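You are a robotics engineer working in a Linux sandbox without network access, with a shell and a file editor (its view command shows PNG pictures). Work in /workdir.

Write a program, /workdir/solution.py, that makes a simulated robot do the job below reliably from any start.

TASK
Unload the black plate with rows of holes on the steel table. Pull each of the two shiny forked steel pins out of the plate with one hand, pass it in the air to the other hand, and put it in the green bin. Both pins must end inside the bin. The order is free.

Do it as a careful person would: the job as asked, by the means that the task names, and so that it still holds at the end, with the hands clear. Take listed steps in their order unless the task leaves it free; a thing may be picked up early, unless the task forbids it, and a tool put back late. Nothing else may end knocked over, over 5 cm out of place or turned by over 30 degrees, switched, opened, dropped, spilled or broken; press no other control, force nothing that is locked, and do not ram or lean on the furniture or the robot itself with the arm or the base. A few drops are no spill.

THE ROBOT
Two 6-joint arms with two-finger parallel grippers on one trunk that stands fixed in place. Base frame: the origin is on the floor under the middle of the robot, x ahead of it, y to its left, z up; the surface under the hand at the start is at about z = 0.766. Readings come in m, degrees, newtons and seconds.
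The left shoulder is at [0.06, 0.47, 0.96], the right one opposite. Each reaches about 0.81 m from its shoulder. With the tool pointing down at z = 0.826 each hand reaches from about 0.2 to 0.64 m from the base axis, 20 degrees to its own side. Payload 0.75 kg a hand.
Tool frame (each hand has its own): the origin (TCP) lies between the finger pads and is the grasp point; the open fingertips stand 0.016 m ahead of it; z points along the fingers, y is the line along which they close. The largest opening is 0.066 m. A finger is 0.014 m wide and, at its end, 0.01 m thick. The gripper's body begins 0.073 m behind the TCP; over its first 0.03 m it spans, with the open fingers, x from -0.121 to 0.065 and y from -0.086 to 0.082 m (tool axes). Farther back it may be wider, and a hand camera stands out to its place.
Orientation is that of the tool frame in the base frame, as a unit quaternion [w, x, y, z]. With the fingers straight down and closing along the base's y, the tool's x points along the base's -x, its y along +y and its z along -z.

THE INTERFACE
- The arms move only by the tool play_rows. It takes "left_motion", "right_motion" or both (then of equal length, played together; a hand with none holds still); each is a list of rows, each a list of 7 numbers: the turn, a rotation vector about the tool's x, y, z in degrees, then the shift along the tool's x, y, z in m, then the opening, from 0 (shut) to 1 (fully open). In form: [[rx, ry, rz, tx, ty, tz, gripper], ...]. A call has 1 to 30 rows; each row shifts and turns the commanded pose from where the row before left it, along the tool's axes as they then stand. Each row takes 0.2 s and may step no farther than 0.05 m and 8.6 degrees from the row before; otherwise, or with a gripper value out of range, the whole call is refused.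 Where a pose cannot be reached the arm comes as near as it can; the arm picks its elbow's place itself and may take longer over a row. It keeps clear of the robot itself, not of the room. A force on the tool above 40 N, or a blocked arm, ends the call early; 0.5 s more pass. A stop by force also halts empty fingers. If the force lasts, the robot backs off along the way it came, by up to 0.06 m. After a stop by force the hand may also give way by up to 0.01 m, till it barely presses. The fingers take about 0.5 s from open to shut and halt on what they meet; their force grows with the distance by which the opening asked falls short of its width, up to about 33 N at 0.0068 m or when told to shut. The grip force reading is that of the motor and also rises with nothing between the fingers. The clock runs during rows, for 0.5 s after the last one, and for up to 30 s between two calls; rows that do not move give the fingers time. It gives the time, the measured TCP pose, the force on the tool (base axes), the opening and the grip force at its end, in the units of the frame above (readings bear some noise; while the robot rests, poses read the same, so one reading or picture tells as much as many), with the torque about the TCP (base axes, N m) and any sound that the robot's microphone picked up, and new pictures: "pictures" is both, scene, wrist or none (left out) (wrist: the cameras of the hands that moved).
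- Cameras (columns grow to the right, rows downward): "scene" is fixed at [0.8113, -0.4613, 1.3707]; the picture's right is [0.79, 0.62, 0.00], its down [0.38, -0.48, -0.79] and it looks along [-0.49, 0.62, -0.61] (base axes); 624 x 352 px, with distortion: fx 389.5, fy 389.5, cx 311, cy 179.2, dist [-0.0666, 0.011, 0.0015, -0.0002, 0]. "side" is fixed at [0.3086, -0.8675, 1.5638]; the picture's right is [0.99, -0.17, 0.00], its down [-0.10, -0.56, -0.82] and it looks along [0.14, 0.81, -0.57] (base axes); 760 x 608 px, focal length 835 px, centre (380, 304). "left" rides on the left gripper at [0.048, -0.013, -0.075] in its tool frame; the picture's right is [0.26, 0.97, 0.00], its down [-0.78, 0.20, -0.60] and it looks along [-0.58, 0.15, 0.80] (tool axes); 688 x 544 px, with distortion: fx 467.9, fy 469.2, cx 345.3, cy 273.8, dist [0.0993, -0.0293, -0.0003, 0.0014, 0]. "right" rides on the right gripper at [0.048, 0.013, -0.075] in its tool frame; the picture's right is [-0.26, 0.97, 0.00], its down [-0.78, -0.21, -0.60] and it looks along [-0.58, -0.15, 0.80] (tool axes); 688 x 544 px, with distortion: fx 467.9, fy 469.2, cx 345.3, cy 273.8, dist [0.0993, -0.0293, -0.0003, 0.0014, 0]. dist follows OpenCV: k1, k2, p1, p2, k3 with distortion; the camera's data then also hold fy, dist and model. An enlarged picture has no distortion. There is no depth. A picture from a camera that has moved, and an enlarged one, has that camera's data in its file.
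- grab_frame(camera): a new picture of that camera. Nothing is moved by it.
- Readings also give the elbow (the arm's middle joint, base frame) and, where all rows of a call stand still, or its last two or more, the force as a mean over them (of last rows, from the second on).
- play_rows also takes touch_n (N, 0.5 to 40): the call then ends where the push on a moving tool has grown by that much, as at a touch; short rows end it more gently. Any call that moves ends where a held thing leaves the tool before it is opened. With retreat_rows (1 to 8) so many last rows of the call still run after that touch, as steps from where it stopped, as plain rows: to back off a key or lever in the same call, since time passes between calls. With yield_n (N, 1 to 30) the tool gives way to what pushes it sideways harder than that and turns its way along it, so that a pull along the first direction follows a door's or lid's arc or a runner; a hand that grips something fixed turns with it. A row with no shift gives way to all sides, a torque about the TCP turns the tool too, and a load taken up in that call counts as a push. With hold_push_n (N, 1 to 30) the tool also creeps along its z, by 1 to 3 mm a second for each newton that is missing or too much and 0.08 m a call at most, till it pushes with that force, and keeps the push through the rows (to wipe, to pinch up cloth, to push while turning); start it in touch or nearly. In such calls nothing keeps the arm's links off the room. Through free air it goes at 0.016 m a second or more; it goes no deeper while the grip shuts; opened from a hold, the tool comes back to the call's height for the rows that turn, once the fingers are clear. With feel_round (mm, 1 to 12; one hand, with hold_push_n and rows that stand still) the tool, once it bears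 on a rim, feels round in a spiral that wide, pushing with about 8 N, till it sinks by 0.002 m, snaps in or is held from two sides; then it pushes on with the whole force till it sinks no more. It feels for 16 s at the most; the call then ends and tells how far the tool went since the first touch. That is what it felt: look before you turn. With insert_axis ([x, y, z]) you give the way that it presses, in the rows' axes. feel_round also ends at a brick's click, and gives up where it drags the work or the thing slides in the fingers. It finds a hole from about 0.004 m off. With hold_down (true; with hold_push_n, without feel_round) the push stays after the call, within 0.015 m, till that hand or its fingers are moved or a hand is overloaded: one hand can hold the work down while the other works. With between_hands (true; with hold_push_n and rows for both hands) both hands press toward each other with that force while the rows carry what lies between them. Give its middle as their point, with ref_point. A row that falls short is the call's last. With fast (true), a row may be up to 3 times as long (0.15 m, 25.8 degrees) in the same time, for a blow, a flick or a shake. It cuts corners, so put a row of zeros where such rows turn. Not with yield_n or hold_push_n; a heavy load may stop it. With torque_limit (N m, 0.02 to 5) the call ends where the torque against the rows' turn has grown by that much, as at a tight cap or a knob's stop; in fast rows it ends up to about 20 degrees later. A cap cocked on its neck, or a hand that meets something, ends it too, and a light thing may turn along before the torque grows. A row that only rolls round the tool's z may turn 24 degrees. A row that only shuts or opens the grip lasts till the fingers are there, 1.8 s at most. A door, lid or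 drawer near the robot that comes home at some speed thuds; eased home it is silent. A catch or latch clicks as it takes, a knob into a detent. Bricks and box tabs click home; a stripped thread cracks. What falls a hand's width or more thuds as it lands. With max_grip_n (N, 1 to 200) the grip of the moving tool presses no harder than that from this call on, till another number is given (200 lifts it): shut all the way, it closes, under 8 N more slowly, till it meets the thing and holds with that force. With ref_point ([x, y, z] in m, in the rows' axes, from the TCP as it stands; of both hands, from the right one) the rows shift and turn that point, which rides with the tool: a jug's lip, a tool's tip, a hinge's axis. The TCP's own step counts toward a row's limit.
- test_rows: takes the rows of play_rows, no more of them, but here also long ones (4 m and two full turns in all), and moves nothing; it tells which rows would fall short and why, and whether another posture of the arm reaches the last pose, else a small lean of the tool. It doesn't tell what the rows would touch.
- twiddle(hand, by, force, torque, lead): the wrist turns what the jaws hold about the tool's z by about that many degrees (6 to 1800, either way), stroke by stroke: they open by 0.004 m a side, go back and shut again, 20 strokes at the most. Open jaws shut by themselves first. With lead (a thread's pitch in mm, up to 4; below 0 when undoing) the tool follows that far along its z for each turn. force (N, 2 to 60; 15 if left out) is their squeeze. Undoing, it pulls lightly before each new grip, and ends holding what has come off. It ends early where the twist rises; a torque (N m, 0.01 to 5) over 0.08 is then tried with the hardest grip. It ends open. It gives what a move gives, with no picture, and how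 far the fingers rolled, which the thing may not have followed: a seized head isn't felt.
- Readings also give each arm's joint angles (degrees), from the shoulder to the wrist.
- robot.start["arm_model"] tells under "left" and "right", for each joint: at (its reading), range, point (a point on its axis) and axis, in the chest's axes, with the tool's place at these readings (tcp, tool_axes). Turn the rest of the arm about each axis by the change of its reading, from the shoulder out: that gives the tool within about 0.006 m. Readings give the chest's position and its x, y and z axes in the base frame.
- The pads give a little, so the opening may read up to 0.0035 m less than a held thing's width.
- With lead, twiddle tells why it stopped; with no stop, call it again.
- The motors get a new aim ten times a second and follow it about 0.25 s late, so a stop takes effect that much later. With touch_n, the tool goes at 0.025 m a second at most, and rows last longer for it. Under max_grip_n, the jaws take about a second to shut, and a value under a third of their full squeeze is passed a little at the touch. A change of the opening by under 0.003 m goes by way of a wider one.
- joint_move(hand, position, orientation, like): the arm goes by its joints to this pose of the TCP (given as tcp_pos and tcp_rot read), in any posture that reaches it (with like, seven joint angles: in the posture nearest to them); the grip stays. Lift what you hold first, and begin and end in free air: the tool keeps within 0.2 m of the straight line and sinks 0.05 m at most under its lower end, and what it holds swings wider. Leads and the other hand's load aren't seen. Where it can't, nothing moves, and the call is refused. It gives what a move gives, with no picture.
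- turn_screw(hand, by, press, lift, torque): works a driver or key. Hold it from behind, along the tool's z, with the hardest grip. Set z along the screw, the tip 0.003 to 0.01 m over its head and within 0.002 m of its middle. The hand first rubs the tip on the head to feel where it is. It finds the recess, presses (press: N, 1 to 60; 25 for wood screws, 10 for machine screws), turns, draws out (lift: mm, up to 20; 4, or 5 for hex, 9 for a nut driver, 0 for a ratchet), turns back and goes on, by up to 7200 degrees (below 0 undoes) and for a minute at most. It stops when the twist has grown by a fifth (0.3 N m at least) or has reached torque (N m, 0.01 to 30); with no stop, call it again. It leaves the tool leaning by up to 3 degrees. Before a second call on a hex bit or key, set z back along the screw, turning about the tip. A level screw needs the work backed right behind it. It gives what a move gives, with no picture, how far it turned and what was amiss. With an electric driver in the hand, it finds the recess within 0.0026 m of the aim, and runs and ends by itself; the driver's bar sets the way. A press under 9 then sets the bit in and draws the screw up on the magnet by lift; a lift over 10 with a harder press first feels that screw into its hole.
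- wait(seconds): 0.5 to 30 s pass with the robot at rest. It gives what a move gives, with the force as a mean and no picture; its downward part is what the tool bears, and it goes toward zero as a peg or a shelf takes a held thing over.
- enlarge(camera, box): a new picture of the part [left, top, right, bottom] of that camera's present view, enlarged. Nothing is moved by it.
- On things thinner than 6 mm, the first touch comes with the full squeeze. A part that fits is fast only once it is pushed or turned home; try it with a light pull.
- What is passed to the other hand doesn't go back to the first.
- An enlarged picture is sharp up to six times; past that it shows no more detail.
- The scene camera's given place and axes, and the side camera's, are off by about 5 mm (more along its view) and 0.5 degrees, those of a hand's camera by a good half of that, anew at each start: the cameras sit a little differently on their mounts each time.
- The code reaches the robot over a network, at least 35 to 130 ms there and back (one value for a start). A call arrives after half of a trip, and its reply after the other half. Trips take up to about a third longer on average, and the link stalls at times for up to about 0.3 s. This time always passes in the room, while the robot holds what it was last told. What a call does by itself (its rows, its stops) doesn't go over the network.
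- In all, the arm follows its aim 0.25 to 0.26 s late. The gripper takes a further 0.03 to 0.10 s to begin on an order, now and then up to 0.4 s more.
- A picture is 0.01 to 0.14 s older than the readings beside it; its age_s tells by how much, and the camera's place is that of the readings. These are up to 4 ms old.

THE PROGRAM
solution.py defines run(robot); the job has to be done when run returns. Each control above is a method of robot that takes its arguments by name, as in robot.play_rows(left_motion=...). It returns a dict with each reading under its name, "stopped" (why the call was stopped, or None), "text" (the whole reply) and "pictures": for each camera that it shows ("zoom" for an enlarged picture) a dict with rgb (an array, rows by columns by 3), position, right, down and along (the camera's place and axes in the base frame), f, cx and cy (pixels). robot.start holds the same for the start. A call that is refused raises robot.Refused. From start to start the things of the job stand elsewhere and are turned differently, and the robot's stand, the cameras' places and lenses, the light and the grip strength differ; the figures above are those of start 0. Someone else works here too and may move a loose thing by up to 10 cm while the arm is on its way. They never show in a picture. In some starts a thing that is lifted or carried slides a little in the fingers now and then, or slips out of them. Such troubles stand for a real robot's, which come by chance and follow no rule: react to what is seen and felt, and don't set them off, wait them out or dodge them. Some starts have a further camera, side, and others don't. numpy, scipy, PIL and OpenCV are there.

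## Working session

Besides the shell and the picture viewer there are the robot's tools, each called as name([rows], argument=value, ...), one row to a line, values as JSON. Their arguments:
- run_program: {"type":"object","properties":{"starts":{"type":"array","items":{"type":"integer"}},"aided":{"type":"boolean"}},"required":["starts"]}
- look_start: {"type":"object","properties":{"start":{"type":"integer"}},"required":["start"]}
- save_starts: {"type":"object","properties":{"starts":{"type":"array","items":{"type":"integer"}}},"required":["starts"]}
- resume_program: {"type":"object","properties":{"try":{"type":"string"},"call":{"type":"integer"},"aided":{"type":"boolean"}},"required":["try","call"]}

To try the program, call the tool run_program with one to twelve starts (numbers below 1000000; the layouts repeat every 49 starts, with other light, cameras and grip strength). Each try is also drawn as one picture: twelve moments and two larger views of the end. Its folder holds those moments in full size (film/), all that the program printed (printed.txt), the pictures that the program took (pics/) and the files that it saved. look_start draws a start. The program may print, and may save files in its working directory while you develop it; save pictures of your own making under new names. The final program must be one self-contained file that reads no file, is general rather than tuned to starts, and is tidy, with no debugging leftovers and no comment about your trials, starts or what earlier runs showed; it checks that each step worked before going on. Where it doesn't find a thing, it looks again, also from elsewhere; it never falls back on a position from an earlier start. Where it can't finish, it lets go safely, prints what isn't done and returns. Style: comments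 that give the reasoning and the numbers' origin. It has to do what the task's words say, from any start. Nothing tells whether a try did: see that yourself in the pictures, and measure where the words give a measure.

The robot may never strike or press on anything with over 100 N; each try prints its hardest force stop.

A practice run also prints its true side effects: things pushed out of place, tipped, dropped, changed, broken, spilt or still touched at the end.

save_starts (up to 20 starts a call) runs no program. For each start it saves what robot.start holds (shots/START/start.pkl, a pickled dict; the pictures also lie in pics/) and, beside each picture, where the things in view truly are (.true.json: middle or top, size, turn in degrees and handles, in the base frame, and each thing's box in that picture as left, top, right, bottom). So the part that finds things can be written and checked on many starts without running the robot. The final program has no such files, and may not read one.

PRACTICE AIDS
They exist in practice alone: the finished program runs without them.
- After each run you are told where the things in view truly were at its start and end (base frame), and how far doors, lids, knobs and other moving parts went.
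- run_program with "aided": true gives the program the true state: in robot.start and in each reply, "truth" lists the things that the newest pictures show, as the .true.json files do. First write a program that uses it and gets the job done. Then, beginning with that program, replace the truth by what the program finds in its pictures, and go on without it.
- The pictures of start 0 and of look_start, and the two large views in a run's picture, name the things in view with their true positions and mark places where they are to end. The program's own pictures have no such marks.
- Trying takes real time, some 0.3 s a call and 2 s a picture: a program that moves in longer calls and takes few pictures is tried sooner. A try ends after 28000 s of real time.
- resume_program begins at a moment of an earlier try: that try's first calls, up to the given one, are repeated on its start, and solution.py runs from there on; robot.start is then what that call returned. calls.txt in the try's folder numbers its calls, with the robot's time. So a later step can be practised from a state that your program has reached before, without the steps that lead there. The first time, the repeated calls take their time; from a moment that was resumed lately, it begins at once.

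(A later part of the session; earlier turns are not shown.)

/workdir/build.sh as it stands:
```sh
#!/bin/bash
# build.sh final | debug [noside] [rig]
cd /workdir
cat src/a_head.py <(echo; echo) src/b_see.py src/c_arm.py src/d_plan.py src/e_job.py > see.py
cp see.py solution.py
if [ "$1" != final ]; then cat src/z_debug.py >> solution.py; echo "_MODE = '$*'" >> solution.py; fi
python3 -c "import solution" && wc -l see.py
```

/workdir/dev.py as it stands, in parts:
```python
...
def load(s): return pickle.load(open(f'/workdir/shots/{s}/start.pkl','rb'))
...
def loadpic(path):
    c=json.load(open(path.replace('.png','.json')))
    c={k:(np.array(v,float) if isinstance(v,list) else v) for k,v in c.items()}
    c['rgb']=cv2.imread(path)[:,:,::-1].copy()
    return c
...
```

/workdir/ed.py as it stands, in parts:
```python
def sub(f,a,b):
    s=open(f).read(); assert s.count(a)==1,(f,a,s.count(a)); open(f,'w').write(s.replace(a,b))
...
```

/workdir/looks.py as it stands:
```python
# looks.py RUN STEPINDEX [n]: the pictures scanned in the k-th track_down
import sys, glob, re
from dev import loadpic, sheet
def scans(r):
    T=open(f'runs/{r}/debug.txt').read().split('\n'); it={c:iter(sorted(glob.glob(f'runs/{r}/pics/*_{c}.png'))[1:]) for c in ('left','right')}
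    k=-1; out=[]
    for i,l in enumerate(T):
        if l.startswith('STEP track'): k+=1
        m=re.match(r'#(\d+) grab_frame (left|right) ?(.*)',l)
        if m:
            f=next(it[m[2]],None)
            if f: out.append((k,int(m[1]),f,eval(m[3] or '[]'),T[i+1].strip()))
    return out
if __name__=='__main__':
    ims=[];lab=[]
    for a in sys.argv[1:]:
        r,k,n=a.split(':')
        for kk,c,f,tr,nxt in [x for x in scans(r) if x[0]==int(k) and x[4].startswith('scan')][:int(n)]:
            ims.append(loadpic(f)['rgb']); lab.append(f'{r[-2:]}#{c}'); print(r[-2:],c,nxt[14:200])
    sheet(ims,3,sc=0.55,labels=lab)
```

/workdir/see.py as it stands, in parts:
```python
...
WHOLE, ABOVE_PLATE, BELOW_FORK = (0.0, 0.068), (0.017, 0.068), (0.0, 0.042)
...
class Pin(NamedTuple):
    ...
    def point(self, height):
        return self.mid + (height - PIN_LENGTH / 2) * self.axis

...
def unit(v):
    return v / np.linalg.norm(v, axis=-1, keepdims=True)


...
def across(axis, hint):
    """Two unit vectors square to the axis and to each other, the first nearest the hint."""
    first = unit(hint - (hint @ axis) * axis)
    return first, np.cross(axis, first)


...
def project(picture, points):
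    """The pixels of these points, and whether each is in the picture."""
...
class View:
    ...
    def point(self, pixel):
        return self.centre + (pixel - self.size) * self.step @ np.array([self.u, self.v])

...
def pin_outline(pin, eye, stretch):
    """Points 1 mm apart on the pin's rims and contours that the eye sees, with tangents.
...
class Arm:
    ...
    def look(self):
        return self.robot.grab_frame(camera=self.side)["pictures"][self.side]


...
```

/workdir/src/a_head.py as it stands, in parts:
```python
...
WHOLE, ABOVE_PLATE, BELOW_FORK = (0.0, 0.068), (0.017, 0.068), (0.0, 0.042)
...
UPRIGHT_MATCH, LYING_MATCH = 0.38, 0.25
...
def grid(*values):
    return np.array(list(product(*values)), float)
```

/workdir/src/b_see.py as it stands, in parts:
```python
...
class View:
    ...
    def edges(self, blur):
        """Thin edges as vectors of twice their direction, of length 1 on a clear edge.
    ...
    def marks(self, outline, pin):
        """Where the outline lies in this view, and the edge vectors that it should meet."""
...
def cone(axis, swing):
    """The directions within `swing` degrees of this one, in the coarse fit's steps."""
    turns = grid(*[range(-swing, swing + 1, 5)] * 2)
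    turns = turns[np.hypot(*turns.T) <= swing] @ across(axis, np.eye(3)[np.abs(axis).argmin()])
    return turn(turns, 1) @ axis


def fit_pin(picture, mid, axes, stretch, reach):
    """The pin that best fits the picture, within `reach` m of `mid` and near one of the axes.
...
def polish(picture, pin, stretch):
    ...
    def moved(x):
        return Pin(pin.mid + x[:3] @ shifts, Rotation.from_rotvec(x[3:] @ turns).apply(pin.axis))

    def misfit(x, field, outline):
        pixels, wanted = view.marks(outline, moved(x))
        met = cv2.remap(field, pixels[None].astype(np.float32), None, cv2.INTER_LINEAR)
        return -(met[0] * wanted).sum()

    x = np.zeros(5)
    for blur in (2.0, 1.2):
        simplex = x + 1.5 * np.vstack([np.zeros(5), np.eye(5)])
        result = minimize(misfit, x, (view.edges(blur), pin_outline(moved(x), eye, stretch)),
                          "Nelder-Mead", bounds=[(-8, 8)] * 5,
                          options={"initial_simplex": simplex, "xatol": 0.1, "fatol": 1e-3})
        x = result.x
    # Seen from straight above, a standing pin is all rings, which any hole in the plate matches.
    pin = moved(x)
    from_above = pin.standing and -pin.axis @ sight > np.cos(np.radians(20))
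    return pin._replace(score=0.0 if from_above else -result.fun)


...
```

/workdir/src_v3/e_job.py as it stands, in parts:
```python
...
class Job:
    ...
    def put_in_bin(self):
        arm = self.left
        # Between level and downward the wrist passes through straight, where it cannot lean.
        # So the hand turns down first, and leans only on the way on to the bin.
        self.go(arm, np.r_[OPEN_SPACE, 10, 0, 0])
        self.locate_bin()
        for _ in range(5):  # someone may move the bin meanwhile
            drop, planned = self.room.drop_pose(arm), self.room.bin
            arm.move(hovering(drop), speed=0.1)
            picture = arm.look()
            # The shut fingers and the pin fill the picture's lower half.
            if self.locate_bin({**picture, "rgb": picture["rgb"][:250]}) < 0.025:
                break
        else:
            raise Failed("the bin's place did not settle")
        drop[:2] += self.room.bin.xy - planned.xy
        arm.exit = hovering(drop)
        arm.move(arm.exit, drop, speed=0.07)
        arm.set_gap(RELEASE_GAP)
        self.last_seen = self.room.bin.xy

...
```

```bash
cd /workdir; cat src/e_job.py
```

```text
# ---------------------------------------------------------------- the job

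# The hands meet where both reach with ease, high enough for a level hand to clear the bin.
MEETING = np.array([0.39, -0.03, 0.915])
LAY_SPOT = np.array([0.39, -0.07, PLATE_Z + PIN_RADIUS])  # on the plate, in reach of both
PARK = {"left": np.r_[0.24, 0.22, 1, 0, 0, 0], "right": np.r_[0.24, -0.24, 1, 0, 0, 0]}
LEAST_WORTH = 0.05  # of a grip that is still tried: the fingers just clear the bin
SEATED, PULLED, PASSED = range(3)  # how far a pin has got


class Lost(Failed):
    """The pin is nowhere to be seen."""


class Job:
    def __init__(self, robot):
        self.robot, self.room, readings = robot, Room(), dict(robot.start)
        self.left, self.right = Arm(robot, "left", readings), Arm(robot, "right", readings)
        self.arms = self.right.other, self.left.other = self.left, self.right
        self.binned = self.setbacks = 0
        self.last_seen, self.stage = None, SEATED  # of the pin in work

    # ---- getting about

    def back_out(self):
        """Bring both hands out of any tight spot by the way that they came."""
        for arm in self.arms:
            if arm.pin is None and arm.opening == 0:
                arm.set_gap(LYING_GAP)
            if arm.exit is not None:
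                with suppress(OutOfReach):
                    arm.move(arm.exit, speed=0.06)
                arm.exit = None

    def park(self, arm):
        if not np.allclose(arm.aim, PARK[arm.side]):
            arm.move(*self.room.route(arm, PARK[arm.side]))

    def go(self, arm, goal):
        """Go to a pose in free air, after the other hand has made way if it is empty."""
        if arm.other.pin is not None:
            arm.move(goal)
        else:
            self.park(arm.other)
            arm.move(*self.room.route(arm, goal), speed=0.15 if arm.pin is None else 0.1)

    # ---- finding

    def look_at(self, arm, spot, roll=0):
        """This hand's picture of the spot, or None if it has no safe view of it."""
        pose = self.room.view_pose(arm, spot, roll)
        if pose is None:
            return None
        with suppress(Blocked):  # a stretched arm's friction can stop it; it sees much the same
            self.go(arm, pose)
        if arm.opening < FULL_GAP:
            arm.set_gap(FULL_GAP)
        return arm.look()

    def fixed_pictures(self):
        names = [name for name in ("scene", "side") if name in self.robot.start["pictures"]]
        return [self.robot.grab_frame(camera=name)["pictures"][name] for name in names]

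    def locate_bin(self, hand_picture=None):
        """Renew the bin's place, as the left hand must aim for it; tell how far that moved it."""
        # The hand may truly be 2 cm from where the fixed cameras would put it. Its own camera
        # is off only by its 4 degrees over the distance. The bright buffer would pass for table.
        sightings = [(blacked_out(picture, self.room.buffer()), 0.02)
                     for picture in self.fixed_pictures()]
        if hand_picture is not None:
            sightings.append((hand_picture, 0.003 + 0.05 * (hand_picture["position"][2] - RIM_Z)))
        before = self.room.bin
        self.room.bin = find_bin(sightings, before) or before
        return np.inf if before is None else np.linalg.norm(self.room.bin.xy - before.xy)

    def survey(self):
        """Find the plate, the bin and the two pins, with the arms out of the cameras' way."""
        room = self.room
        for arm in self.arms:
            arm.move(shifted(arm.aim, -0.06 * AHEAD), PARK[arm.side])  # first away from the buffer
        room.plate = (find_plate(self.fixed_pictures())
                      or find_plate([*self.fixed_pictures(), self.left.look(), self.right.look()]))
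        if room.plate is None:
            raise Failed("the plate was not found")

        self.locate_bin()
        for spot in grid((0.4, 0.55), (0.15, 0, 0.3), [PLATE_Z]):
            if room.bin is None:
                self.locate_bin(self.look_at(self.left, spot))
        if room.bin is None:
            raise Failed("the bin was not found")
        self.locate_bin(self.look_at(self.left, np.r_[room.bin.xy, PLATE_Z]))

        for pin in self.scan_plate():
            if pin.standing and room.is_free(pin):
                room.waiting.append(pin)
            if len(room.waiting) == 2:
                break
        # The nearer pin goes first, as it would stand under the hand that pulls the other.
        room.waiting.sort(key=lambda pin: np.linalg.norm(pin.mid - self.right.shoulder))

    def scan_plate(self):
        """Each look takes in about a third of the plate; the rolls show what the fingers hid."""
        for roll, x, y in grid((0, 60), (0.06, -0.08), (0, 0.14, -0.14)):
            spot = self.room.plate.to_base((x, y), SEATED_Z)
            picture = self.look_at(self.right, spot, roll)
            if picture is not None:
                yield from scan_for_pins(picture, spot, 0.2)

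    def search(self):
        """Look where the pin was last, from three sides, and then farther and farther around.

        Yields the hand that looked, the spot and the picture. Once the pin is passed on, the
        right hand keeps out of it.
        """
        centre = np.r_[self.last_seen[:2], PLATE_Z]
        around = centre + sorted(grid(*[np.arange(-2, 3) * 0.12] * 2, [0]), key=np.linalg.norm)[1:]
        looks = [(centre, roll) for roll in (0, 120, -120)]
        looks += [(spot, 0) for spot in around if self.room.on_table(spot)]
        for spot, roll in looks:
            for arm in [self.left] if self.stage == PASSED else [self.right, self.left]:
                picture = self.look_at(arm, spot, roll)
                if picture is not None:
                    yield arm, spot, picture
                    break

    # ---- handling

    def close_in(self, arm, pin, plan, stretch, reach, slope=25):
        """Bring a hand to the pose that `plan` gives for a pin; return the pin as last seen.

        It looks after each leg. Friction holds the arm back by up to 2 cm, but by the same on
        legs that go the same way. So each leg aims beyond its goal by the last one's lag, and a
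        miss is mended by backing off and coming in again.
        """
        goal, lag, last, swing = plan(pin), np.zeros(3), np.inf, 15
        for distance in (0.1, 0.03, 0, 0.03, 0, 0.03, 0):
            way = way_in(arm.axes(goal), slope)
            target = shifted(goal, lag - distance * way)
            if last == np.inf:  # each new try begins with another view of the pin
                aside = (0, 0.02, -0.02)[self.setbacks % 3] * arm.axes(goal)[:, 1]
                self.go(arm, shifted(run_up(goal, way), aside))
                arm.exit = target = shifted(target, aside)
            with suppress(Blocked):  # the picture tells whether it has come far enough
                arm.move(target, speed=0.07)
                if distance < last:
                    lag = (target - arm.pose)[:3]
            pin = fit_pin(arm.look(), pin.mid, cone(pin.axis, swing), stretch, reach)
            if pin.score < (LYING_MATCH if stretch == WHOLE else UPRIGHT_MATCH):
                raise Failed(f"the {arm.side} hand lost sight of the pin")
            goal, last, swing, reach = plan(pin), distance, 10, 0.016
            miss = np.linalg.norm((goal - arm.pose)[:3])
            if miss < 0.006:
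                break
        if miss > 0.01:
            raise Failed(f"the {arm.side} hand did not get round the pin")
        return pin

    def choose_grip(self, pin):
        """The hand that is to pick this pin up, if any, and the height on the pin to grip at."""
        if not self.room.is_free(pin) or (self.stage == SEATED and not pin.standing):
            return None, None
        if pin.standing:
            return self.left if self.stage == PASSED else self.right, FORK_GRIP
        # At the end of the reach, or beside the bin, only one end of the pin may be within grasp.
        heights = MIDDLE_GRIP + np.array([0, 0.014, -0.014])
        grips = list(product([self.left], heights))
        if self.stage != PASSED:
            grips = [(self.right, FORK_GRIP), *product([self.right], heights), *grips]
        # Of grips that are good enough, the first one saves laying the pin down once more.
        worths = [min(self.room.top_grip(*grip, pin).worth, 0.6) for grip in grips]
        return grips[np.argmax(worths)] if max(worths) > LEAST_WORTH else (None, None)

    def track_down(self):
        """Find the pin in work. Count it if it has arrived in the bin, else pick it up."""
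        for looker, spot, picture in self.search():
            in_bin = 0
            for pin in scan_for_pins(picture, spot, 0.16):
                if lies_in_bin(picture, pin):
                    in_bin += 1
                    if self.stage == PASSED and in_bin > self.binned:
                        self.binned += 1
                        return
                    continue
                arm, height = self.choose_grip(pin)
                if arm is None:
                    continue
                if arm is not looker or not pin.standing or apart(pin, [Pin(spot, UP)], 0.05):
                    pin = self.look_closer(arm, pin)
                if pin is not None:
                    return self.pick_up(arm, height, pin)
        raise Lost("the pin was seen neither in the bin nor within reach")

    def look_closer(self, arm, pin):
        """The pin as this hand sees it from near, which is within 2 cm; None if it does not."""
        picture = self.look_at(arm, pin.mid)
        if picture is None:
            return None
        stretch = ABOVE_PLATE if pin.standing else WHOLE
        pin = fit_pin(picture, pin.mid, cone(pin.axis, 15), stretch, 0.055)
        self.locate_bin(picture)  # from one picture, the gap between the two is right
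        return pin if pin.seen and pin.at_rest else None

    def pick_up(self, arm, height, pin):
        self.last_seen = pin.mid
        if pin.standing:
            arm.set_gap(STANDING_GAP)
            plan = partial(self.room.side_grip, arm, height, range(45, 67, 3))
            arm.grasp(self.close_in(arm, pin, plan, ABOVE_PLATE, 0.035))
            arm.check_hold()
            # Straight up, which draws it 16 mm out of its hole though the arm lags by 35 mm.
            arm.exit = shifted(arm.aim, 0.08 * UP)
        else:
            pose, gap, worth = self.room.top_grip(arm, height, pin)
            self.room.tried.append(pose)
            if worth < LEAST_WORTH:
                raise Failed(f"the {arm.side} hand has no room beside the pin")
            arm.set_gap(gap)
            pose = shifted(pose, -pin.point(height))
            pin = self.close_in(arm, pin, lambda fit: shifted(pose, fit.point(height)), WHOLE, 0.03)
            arm.touch_down()
            arm.grasp(pin)
            # Slowly at first: a finger that has caught on the plate's edge needs time to shut.
            arm.move(shifted(arm.aim, 0.04 * UP), speed=0.02)
        self.stage = max(self.stage, PULLED)

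    def lay_down(self, arm):
        """Lay the held pin on the plate, where the right hand can take it whichever way."""
        def misfit(axes):
            return 2 * np.degrees(np.arcsin(np.abs(axes[:, 2] @ arm.pin.axis)))

        pose = self.room.ground_pose(arm, LAY_SPOT, misfit).pose
        self.go(arm, hovering(pose))
        arm.exit = arm.aim
        arm.move(pose, speed=0.05)
        arm.touch_down()
        arm.set_gap(LYING_GAP)
        self.last_seen = LAY_SPOT

    def can_pass(self):
        """Whether the right hand holds the pin so that the flange can hang free below it."""
        pin = self.right.pin
        return pin is not None and can_hang(pin.axis) and pin.point(FORK_GRIP - 0.011)[0] > 0

    def pass_over(self):
        giver, taker = self.right, self.left
        pose = np.r_[MEETING, hanging_tilt(giver.pin.axis), 0, 0]
        self.go(giver, shifted(pose, -giver.axes(pose) @ giver.pin.point(FLANGE_GRIP)))
        held = giver.held_pin()
        held = fit_pin(giver.look(), held.mid, cone(held.axis, 20), WHOLE, 0.022)
        if held.score > UPRIGHT_MATCH:  # it may have slid in the fingers
            giver.note_held(held)
        if not self.can_pass():
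            return
        if taker.opening < FULL_GAP:
            taker.set_gap(FULL_GAP)
        plan = partial(self.room.side_grip, taker, FLANGE_GRIP, [80])
        taker.grasp(self.close_in(taker, giver.held_pin(), plan, BELOW_FORK, 0.055, slope=0))
        taker.check_hold()
        self.stage, taker.exit = PASSED, None
        giver.exit = shifted(giver.aim, -0.08 * giver.axes(giver.aim)[:, 2])
        giver.set_gap(STANDING_GAP)

    def put_in_bin(self):
        arm = self.left
        # Between level and downward the wrist passes through straight, where it cannot lean.
        # So the hand turns down first, and leans only on the way on to the bin.
        self.go(arm, np.r_[OPEN_SPACE, 10, 0, 0])
        self.locate_bin()
        for _ in range(5):  # someone may move the bin meanwhile
            drop, planned = self.room.drop_pose(arm), self.room.bin
            arm.move(hovering(drop), speed=0.1)
            if self.locate_bin(arm.look()) < 0.025:
                break
        else:
            raise Failed("the bin's place did not settle")
        drop[:2] += self.room.bin.xy - planned.xy
        arm.exit = hovering(drop)
        arm.move(arm.exit, drop, speed=0.07)
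        arm.set_gap(RELEASE_GAP)
        self.last_seen = self.room.bin.xy

    def step(self):
        """Do whatever comes next, going by which hand holds the pin, if any."""
        for arm in self.arms:
            arm.check_hold()
        self.back_out()
        if self.stage == PASSED and self.left.pin is not None:
            self.put_in_bin()
        elif self.can_pass():
            self.pass_over()
        elif not self.let_go():
            self.track_down()

    def let_go(self):
        """Lay down the pin if a hand holds it, and tell whether one did."""
        holders = [arm for arm in self.arms if arm.pin is not None]
        for arm in holders:
            self.lay_down(arm)
        return bool(holders)

    def unload(self):
        """Get the pin in work into the bin, wherever it falls, and tell whether it got there."""
        before, self.setbacks = self.binned, 0
        for _ in range(30):  # it takes four steps, and up to five more after each slip
            try:
                self.step()
            except Failed as failure:
                print(f"Setback: {failure}.")
                self.setbacks += 1
                if isinstance(failure, Dropped):
                    self.last_seen = failure.where
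                if isinstance(failure, Lost) or self.setbacks > 8:
                    break
            if self.binned > before:
                return True
        self.back_out()
        self.let_go()
        return False

    def unload_all(self):
        postponed = []
        while self.room.waiting:
            self.last_seen, self.stage = self.room.waiting.pop(0).mid, SEATED
            if not self.unload() and self.room.waiting:
                postponed.append((self.last_seen, self.stage))
        for self.last_seen, self.stage in postponed:  # there is more room with the other pin gone
            self.unload()
        self.back_out()
        for arm in self.arms:
            self.park(arm)


def run(robot):
    job = Job(robot)
    try:
        job.survey()
        job.unload_all()
    except (Failed, robot.Refused) as failure:
        print(f"Stopped: {failure}.")
    if job.binned < 2:
        print(f"Not done: {2 - job.binned} of the two pins did not arrive in the bin.")
    else:
        print("Both pins lie in the bin.")
```

```bash
cd /workdir; cat src/z_debug.py; cat ev.sh log.sh t23.py t24.py t27.py ed.py; ls; ls runs 2>/dev/null | tail -20
```

```text
# ================================================================ DEBUG (development only)
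import time as _time, pickle as _pickle
np.set_printoptions(precision=3, suppress=True, linewidth=220)
_LOG = []; _STATE = {"n": 0, "truth": []}
def _p(*a):
    _LOG.append(" ".join(str(x) for x in a))
class _Spy:
    def __init__(s, robot): s._r = robot; s.start = robot.start; s.Refused = robot.Refused
    def __getattr__(s, name):
        f = getattr(s._r, name)
        def call(**k):
            r = f(**k); _STATE["n"] += 1
            if r.get("truth"): _STATE["truth"] = r["truth"]
            if "clock" in r:
                h = k.get("hand") or ("left" if "left_motion" in k else "right")
                _STATE["t"] = r["clock"]
                _p(f"#{_STATE['n']} {name} {h[0]} t{r['clock']} {np.array(r[h+'_tcp_pos'])} gap {r[h+'_finger_gap']} F {np.round(r[h+'_wrist_force']).astype(int)} q {np.round(r[h+'_joint angles']).astype(int)[[0,1,3,4,5,6]]}", r["stopped"] or "")
                if r["stopped"] or "out of reach" in r["text"] or "sound" in r["text"] or "hear" in r["text"]: _p("   TEXT", [l for l in r["text"].split("\n") if not l.startswith(("left", "right", "chest", "clock"))])
            else:
                tr = [(t["name"][:3], t["centre"], t.get("yaw"), t.get("tilt")) for t in r.get("truth") or [] if t["name"].endswith((" pin", " bin"))]
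                _p(f"#{_STATE['n']} {name} {k['camera']}", tr if k['camera'] in ('left', 'right') else '')
            return r
        return call
def _wrap(owner, name, show):
    f = owner[name] if isinstance(owner, dict) else getattr(owner, name)
    def g(*a, **k):
        depth = _STATE.get("depth", 0); _STATE["depth"] = depth + (name == "scan_for_pins"); t = _time.time()
        try: r = f(*a, **k)
        finally: _STATE["depth"] = depth
        if not depth:
            text = show(r, *a)
            if text: _p(f"   {name} {text} [{_time.time()-t:.0f}s]")
        return r
    owner.__setitem__(name, g) if isinstance(owner, dict) else setattr(owner, name, g)
def _announce(name):
    f = getattr(Job, name)
    def g(self, *a):
        _p("STEP", name, *[getattr(x, "side", "") for x in a]); _STATE.setdefault("steps", []).append(name[:4] + (a[0].side[0].upper() if a else ""))
        return f(self, *a)
    setattr(Job, name, g)
for _n in ("track_down", "pick_up", "lay_down", "pass_over", "put_in_bin"): _announce(_n)
_wrap(globals(), "fit_pin", lambda r, pic, g, *a: f"{r.score:.2f} {r.mid} ax {r.axis} moved {np.round((r.mid-g)*1000).astype(int)}")
_scan = scan_for_pins
def scan_for_pins(pic, c, h):
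    _p(f"   scan_for_pins at {c} [] [0s]"); it = _scan(pic, c, h)
    while True:
        _STATE["depth"] = 1; p = next(it, None); _STATE["depth"] = 0
        if p is None: return
        _p(f"     saw {p.score:.2f} {p.mid} {np.round(p.axis, 1)} {'bin' * bool(lies_in_bin(pic, p))}"); yield p
_wrap(globals(), "find_bin", lambda r, s, *a: f"{len(s)} {r and (r.xy, r.yaw)}")
_wrap(globals(), "find_plate", lambda r, *a: str(r and (r.xy, float(r.yaw))))
_wrap(Room, "route", lambda r, room, arm, goal: f"{len(r)} to {goal}" if len(r) > 1 else "")
_wrap(Room, "drop_pose", lambda r, j, arm: f"{r} ease {j.ease(arm, r[None], 0.035)} pin z {r[2] + (arm.axes(r) @ arm.pin.mid)[2]:.3f}")
_wrap(Room, "side_grip", lambda r, j, arm, *a: "" if np.linalg.norm((r - arm.pose)[:3]) > 0.02 else f"{r} miss {np.round((r-arm.pose)[:3]*1000,1)} ease {j.ease(arm, r[None], arm.opening)}")
_wrap(Room, "ground_pose", lambda r, j, arm, *a: f"{arm.side} {r[0]} gap {r[1]:.3f} worth {r[2]:.2f} miss {np.round((r[0]-arm.pose)[:3]*1000).astype(int)}")
_wrap(Arm, "note_held", lambda r, arm, pin: f"{arm.side} {arm.pin.mid} {arm.pin.axis}")
def _init(self, *a):
    _p("!! raise", type(self).__name__, *a); _STATE.setdefault("steps", []).append("!" + type(self).__name__); Exception.__init__(self, *a)
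Failed.__init__ = _init

# practice rig: let the pin go on purpose part-way through a carry, to exercise the recovery
_move = Arm.move
def _rigged(self, *poses, speed=0.15):
    rig = _STATE.get("rig")
    if rig and self.pin is not None and self.side == rig[0][0]:
        rig[0][1] -= 1
        if rig[0][1] < 0:
            share = rig.pop(0)[2]
            _move(self, self.aim + share * (poses[0] - self.aim), speed=speed)
            held = self.pin; self.set_gap(0.03); self.set_gap(0); self.pin = held
            _p("RIG drop", self.side, self.pose); self.check_hold()
    _move(self, *poses, speed=speed)
Arm.move = _rigged
_run = run
def run(robot):
    if "noside" in _MODE: robot.start["pictures"].pop("side", None)
    if "rig" in _MODE:
        rng = np.random.default_rng(int(robot.start["pictures"]["scene"]["rgb"].sum()))
        # moves with a pin: right 0 lift, 1 carry; left 0 turn down, 1 to hover
        first = [["right", 0, 1.0], ["right", 0, 1.0], ["right", 1, rng.uniform(0.1, 1)], ["left", 0, rng.uniform(0, 0.6)]][rng.integers(4)]
        second = ["right", 0, 1.0]
        if "lift" in _MODE: first = list(second)
        plans = [first, second]; unload = Job.unload
        def rigged_unload(self):
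            _STATE["rig"] = [plans.pop(0)] if plans else None
            return unload(self)
        Job.unload = rigged_unload
    try: _run(_Spy(robot))
    finally:
        open("debug.txt", "w").write("\n".join(_LOG) + "\n")
        print("calls", _STATE["n"], "t", _STATE.get("t"), " ".join(_STATE.get("steps", [])))
#!/bin/bash
# ev.sh RUN: events with call numbers
awk '/^#/{n=$1} /^STEP|^!!|^RIG|TEXT/{print n, $0}' runs/$1/debug.txt | sed -E "s/'stops so far[^']*', //; s/\"[a-z]* joints allow[^\"]*\",? ?//; s/the force on the tool passed.*/force/; s/ hand out of reach, approached as far as the arm can//; s/ +/ /g" | cut -c1-150 | tr '\n' ';' | sed 's/STEP //g; s/!! raise //g'; echo
#!/bin/bash
# log.sh RUN FROMCALL TOCALL
awk -v a=$2 -v b=$3 '/^#/{n=substr($1,2)+0} n>=a&&n<=b' runs/$1/debug.txt | grep -v "grab_frame s\|TEXT \['stops\|find_bin" | sed -E "s/play_rows //; s/grab_frame //; s/ \[[0-9]+s\]//; s/ +/ /g; s/\[ /[/g; s/\('gre'[^)]*\),? ?//; s/'bur', //g; s/([^0-9])0\./\1./g; s/ t[0-9.]+//; s/the force on the tool passed.*//; s/ground_pose/gp/; s/scan_for_pins/scan/" | cut -c1-${4:-170}
# t23.py RUN:call[s] : hand pictures by call number ('s' after the number: next scene picture)
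import sys,glob,re,numpy as np,cv2
from looks import scans; from dev import loadpic, sheet
def pic(r,c,cam=None):
    T=[l for l in open(f'runs/{r}/debug.txt') if 'grab_frame' in l]
    l=[l for l in T if l.startswith(f'#{c} ')][0]; cam=l.split()[2]
    k=[x for x in T if x.split()[2]==cam].index(l)
    return loadpic(sorted(glob.glob(f'runs/{r}/pics/*_{cam}.png'))[1:][k])
if __name__=='__main__':
    ims=[];lab=[]
    for a in sys.argv[1:]:
        r,cs=a.split(':')
        for c in cs.split(','):
            p=pic(r,int(c))['rgb']; ims.append(cv2.resize(p,(480,round(480*p.shape[0]/p.shape[1])),interpolation=cv2.INTER_AREA)); lab.append(f'{r[-2:]}#{c}')
    sheet(ims,3,labels=lab)
# first looks of close_in (taker and standing pick): collect picture + prior + logged result
import glob,re,pickle,numpy as np
from looks import scans
out=[]
for r in sorted(glob.glob('runs/01[12467-9]*')+glob.glob('runs/02*')):
    S={x[1]:x for x in scans(r[5:])}; step=None; c=None; seq=[]
    for l in open(r+'/debug.txt'):
        if l[0]=='#': c=int(l.split()[0][1:])
        if l.startswith('STEP'): step=l.split()[1]; n=0
        m=re.match(r'\s+fit_pin (\S+) \[(.*?)\] ax \[(.*?)\] moved \[(.*?)\]',l)
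        if m and c in S:
            mid,ax,mv=[np.array(m[i].split(),float) for i in (2,3,4)]; n+=1
            if (step=='pass_over' and n==2) or (step=='pick_up' and n==1 and ax[2]>.8):
                out.append(dict(r=r[5:],c=c,f=S[c][2],step=step,prior=mid-mv/1000,mid=mid,ax=ax,score=float(m[1])))
pickle.dump(out,open('tmp/first.pkl','wb'))
for st in ('pass_over','pick_up'):
    X=[o for o in out if o['step']==st and o['score']>.4]
    print(st,len(X),'score',np.percentile([o['score'] for o in X],[0,5,25,50]),'moved',np.percentile([np.linalg.norm(o['mid']-o['prior'])*1000 for o in X],[50,90,97,100]).round(),'tilt',np.percentile([np.degrees(np.arccos(min(o['ax'][2],1))) for o in X],[50,90,100]).round())
    print([(o['r'],o['c'],o['score']) for o in out if o['step']==st and o['score']<=.4])
import pickle,numpy as np,cv2,time
from see import *; from dev import loadpic
from multiprocessing import Pool
cv2.setNumThreads(1)
X=[o for o in pickle.load(open('tmp/first.pkl','rb')) if not (o['r']=='018_start39' and o['c']>133)]
def one(o):
    p=loadpic(o['f']); t=time.time()
    q=fit_pin(p,o['prior'],cone(UP,15),*((BELOW_FORK,.055) if o['step']=='pass_over' else (ABOVE_PLATE,.035)))
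    return q.score,np.linalg.norm(q.mid-o['mid'])*1000,np.linalg.norm(q.mid-o['prior'])*1000,time.time()-t
with Pool(2) as P: A=np.array(P.map(one,X))
print(len(X),'time',A[:,3].mean().round(1),'gain',np.percentile(A[:,0]-[o['score'] for o in X],[0,5,50,95]).round(2))
for o,a in zip(X,A):
    if a[1]>6 or a[0]<.47: print(o['r'],o['c'],o['step'],o['score'],a[:3].round(2))
def sub(f,a,b):
    s=open(f).read(); assert s.count(a)==1,(f,a,s.count(a)); open(f,'w').write(s.replace(a,b))
A,B,C,D,E,Z=[f'/workdir/src/{n}.py' for n in ('a_head','b_see','c_arm','d_plan','e_job','z_debug')]
body.py
brief.sh
build.sh
dbg.py
dev.py
ed.py
ev.sh
log.sh
looks.py
mont.py
pics
plib.py
runs
scan2.py
see.py
shots
solution.py
src
src_v1
src_v2
src_v3
start0
summ.py
t1.py
t10.py
t11.py
t12.py
t13.py
t14.py
t15.py
t16.py
t17.py
t18.py
t19.py
t2.py
t20.py
t21.py
t22.py
t23.py
t24.py
t25.py
t26.py
t27.py
t3.py
t4.py
t5.py
t6.py
t7.py
t8.py
t9.py
tmp
vis.py
014_start7
015_start1
016_start1
016_start12
016_start20
016_start4
017_start27
017_start28
017_start29
017_start30
017_start31
017_start32
017_start33
017_start35
018_start36
018_start37
018_start38
018_start39
018_start40
018_start41
```

```bash
cd /workdir; python3 t24.py; cat > t28.py <<'E'
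import pickle,numpy as np,cv2
from see import *; from dev import loadpic
X=[o for o in pickle.load(open('tmp/first.pkl','rb')) if not (o['r']=='018_start39' and o['c']>133)]
rows=[]
for o in X:
    p=loadpic(o['f']); pin=Pin(o['mid'],unit(o['ax'])); st=BELOW_FORK if o['step']=='pass_over' else ABOVE_PLATE
    pts,_=pin_outline(pin,p['position'],st)
    axes=np.array([*across(pin.axis,p['position']-pin.mid),pin.axis])
    px,seen=project(p,pin.point(0)+pts@axes)
    rows.append((o['step'],o['r'],o['c'],o['score'],seen.mean(),px[:,1].min(),o['mid'][0],o['mid'][1]))
for st in ('pick_up','pass_over'):
    R=[r for r in rows if r[0]==st]
    print(st,len(R),'share',np.percentile([r[4] for r in R],[0,5,10,25,50]).round(2),'top px',np.percentile([r[5] for r in R],[0,5,10,25,50,90]).round())
    for r in sorted(R,key=lambda r:r[3])[:12]: print('  ',r[1],r[2],r[3],round(r[4],2),round(r[5]),round(r[6],2),round(r[7],2))
E
python3 t28.py; cat t13.py t14.py
```

```text
pass_over 63 score [0.46 0.5  0.58 0.62] moved [21. 38. 44. 47.] tilt [ 4.  8. 11.]
[('018_start39', 88, 0.28), ('018_start39', 95, 0.28)]
pick_up 76 score [0.42 0.53 0.59 0.61] moved [17. 25. 30. 34.] tilt [3. 4. 7.]
[('011_start35', 63, 0.34), ('012_start1', 158, 0.23), ('018_start39', 133, 0.25), ('018_start39', 141, 0.26), ('018_start39', 149, 0.26), ('018_start39', 157, 0.25), ('018_start39', 165, 0.25), ('018_start39', 173, 0.27), ('018_start39', 181, 0.26), ('018_start39', 189, 0.26), ('018_start39', 197, 0.24)]
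pick_up 79 share [0.69 0.99 1.   1.   1.  ] top px [-39.   5.  62.  79.  93. 118.]
   012_start1 158 0.23 1.0 7 0.54 0.05
   018_start39 133 0.25 1.0 175 0.6 0.01
   011_start35 63 0.34 0.69 -39 0.6 0.07
   011_start35 71 0.42 0.78 -25 0.59 0.07
   017_start35 65 0.44 0.81 -20 0.59 0.07
   018_start40 104 0.52 1.0 138 0.56 0.0
   012_start1 99 0.53 1.0 108 0.56 0.0
   016_start1 85 0.53 1.0 106 0.56 0.0
   016_start20 109 0.53 1.0 140 0.56 0.04
   017_start31 21 0.53 1.0 100 0.56 -0.19
   018_start37 121 0.53 1.0 144 0.56 0.05
   011_start17 19 0.54 1.0 68 0.6 -0.13
pass_over 65 share [0.94 1.   1.   1.   1.  ] top px [-10.  16.  34.  52.  81. 126.]
   018_start39 88 0.28 1.0 84 0.4 -0.09
   018_start39 95 0.28 1.0 161 0.38 -0.09
   011_start25 124 0.46 1.0 77 0.41 -0.04
   011_start17 70 0.48 1.0 73 0.4 -0.04
   016_start20 237 0.49 1.0 44 0.38 -0.03
   011_start17 30 0.5 1.0 77 0.4 -0.04
   018_start39 106 0.5 1.0 12 0.42 -0.06
   011_start25 30 0.51 1.0 66 0.41 -0.05
   016_start20 80 0.52 1.0 6 0.38 -0.03
   012_start1 32 0.54 0.94 -10 0.4 -0.03
   012_start7 32 0.54 1.0 73 0.39 -0.04
   018_start41 109 0.56 1.0 72 0.37 -0.04
# rescan the logged scan pictures with the present code
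import see, sys, glob, pickle, time, numpy as np, cv2
from see import *
from looks import scans
from dev import loadpic
from multiprocessing import Pool
cv2.setNumThreads(1)
def one(x):
    r,(k,c,f,tr,nxt)=x
    p=loadpic(f); spot=np.array(nxt[nxt.index('[')+1:nxt.index(']')].split(),float); t=time.time()
    pins=list(scan_for_pins(p,spot,0.16))
    vis=[t for t in tr if t[0]=='bur' and np.abs(np.subtract(t[1],spot))[:2].max()<0.16 and project(p,np.array(t[1]))[1]]
    return dict(r=r,c=c,f=f,spot=spot,pins=[(q.score,q.mid,q.axis,bool(q.standing),bool(lies_in_bin(p,q))) for q in pins],truth=[t for t in tr if t[0]=='bur'],vis=vis,t=time.time()-t)
if __name__=='__main__':
    X=[(r[5:],x) for pat in sys.argv[2:] for r in sorted(glob.glob('runs/'+pat)) for x in scans(r[5:]) if x[4].startswith('scan')]
    with Pool(2) as P: R=P.map(one,X,chunksize=2)
    pickle.dump(R,open(sys.argv[1],'wb')); print(len(R),np.mean([r['t'] for r in R]))
import sys,pickle,numpy as np
R=pickle.load(open(sys.argv[1],'rb')); T=[];F=[];M=[]
kind=lambda t:'standing' if t[3]<20 else 'plate' if t[1][2]>0.77 else 'table' if t[1][2]<0.761 else 'bin'
for r in R:
    hit=[]
    for s,mid,ax,st,inb in r['pins']:
        d=[np.linalg.norm(np.subtract(mid,t[1])[:2]) for t in r['truth']]; t=r['truth'][int(np.argmin(d))] if d else None
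        if t and min(d)<0.045 and st==(t[3]<20) and t not in hit: T.append((kind(t),s,mid[2]-t[1][2])); hit.append(t)
        else: F.append((round(float(s),2),np.round(mid,3).tolist(),st,inb,r['r'][2:],r['c'],round(float(min(d)),3) if d else None))
    M+=[(kind(t),r['r'][2:],r['c']) for t in r['vis'] if t not in hit]
for k in ('standing','plate','table','bin'):
    X=[t for t in T if t[0]==k]
    if X: print(k,len(X),'missed',sum(m[0]==k for m in M),'score',np.percentile([t[1] for t in X],[0,10,25,50,75,100]).round(2),'dz',np.percentile([t[2] for t in X],[0,2,50,98,100]).round(3))
F.sort(reverse=True); print(len(F))
for f in F[:int(sys.argv[2])]: print(f)
print([m for m in M if m[0] in('plate','table')])
```

```bash
cd /workdir; ./build.sh debug >/dev/null; time python3 t13.py tmp/scanA.pkl '016*' '018*' '017_start3*'; python3 - <<'E'
from ed import *
sub(B,'''    def misfit(x, field, outline):
        pixels, wanted = view.marks(outline, moved(x))
        met = cv2.remap(field, pixels[None].astype(np.float32), None, cv2.INTER_LINEAR)
        return -(met[0] * wanted).sum()
''','''    def misfit(x, field, outline):
        pixels, wanted = view.marks(outline, moved(x))
        met = cv2.remap(field, pixels[None].astype(np.float32), None, cv2.INTER_LINEAR)[0]
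        in_picture = met[:, 2] @ np.linalg.norm(wanted, axis=1)
        return -(met[:, :2] * wanted).sum() / max(in_picture, 0.75)  # its edge may cut an end off
''')
sub(B,'''        result = minimize(misfit, x, (view.edges(blur), pin_outline(moved(x), eye, stretch)),
                          "Nelder-Mead", bounds=[(-8, 8)] * 5,
''','''        field = np.dstack([view.edges(blur), view.seen])
        result = minimize(misfit, x, (field, pin_outline(moved(x), eye, stretch)),
                          "Nelder-Mead", bounds=[(-8, 8)] * 5,
''')
E
./build.sh debug; time python3 t13.py tmp/scanB.pkl '016*' '018*' '017_start3*'; python3 t14.py tmp/scanA.pkl 8; python3 t14.py tmp/scanB.pkl 8
```

```text
Still running in the background as job /tmp/bash_jobs.1000/fa48a7f83008 (pid 7630).
```

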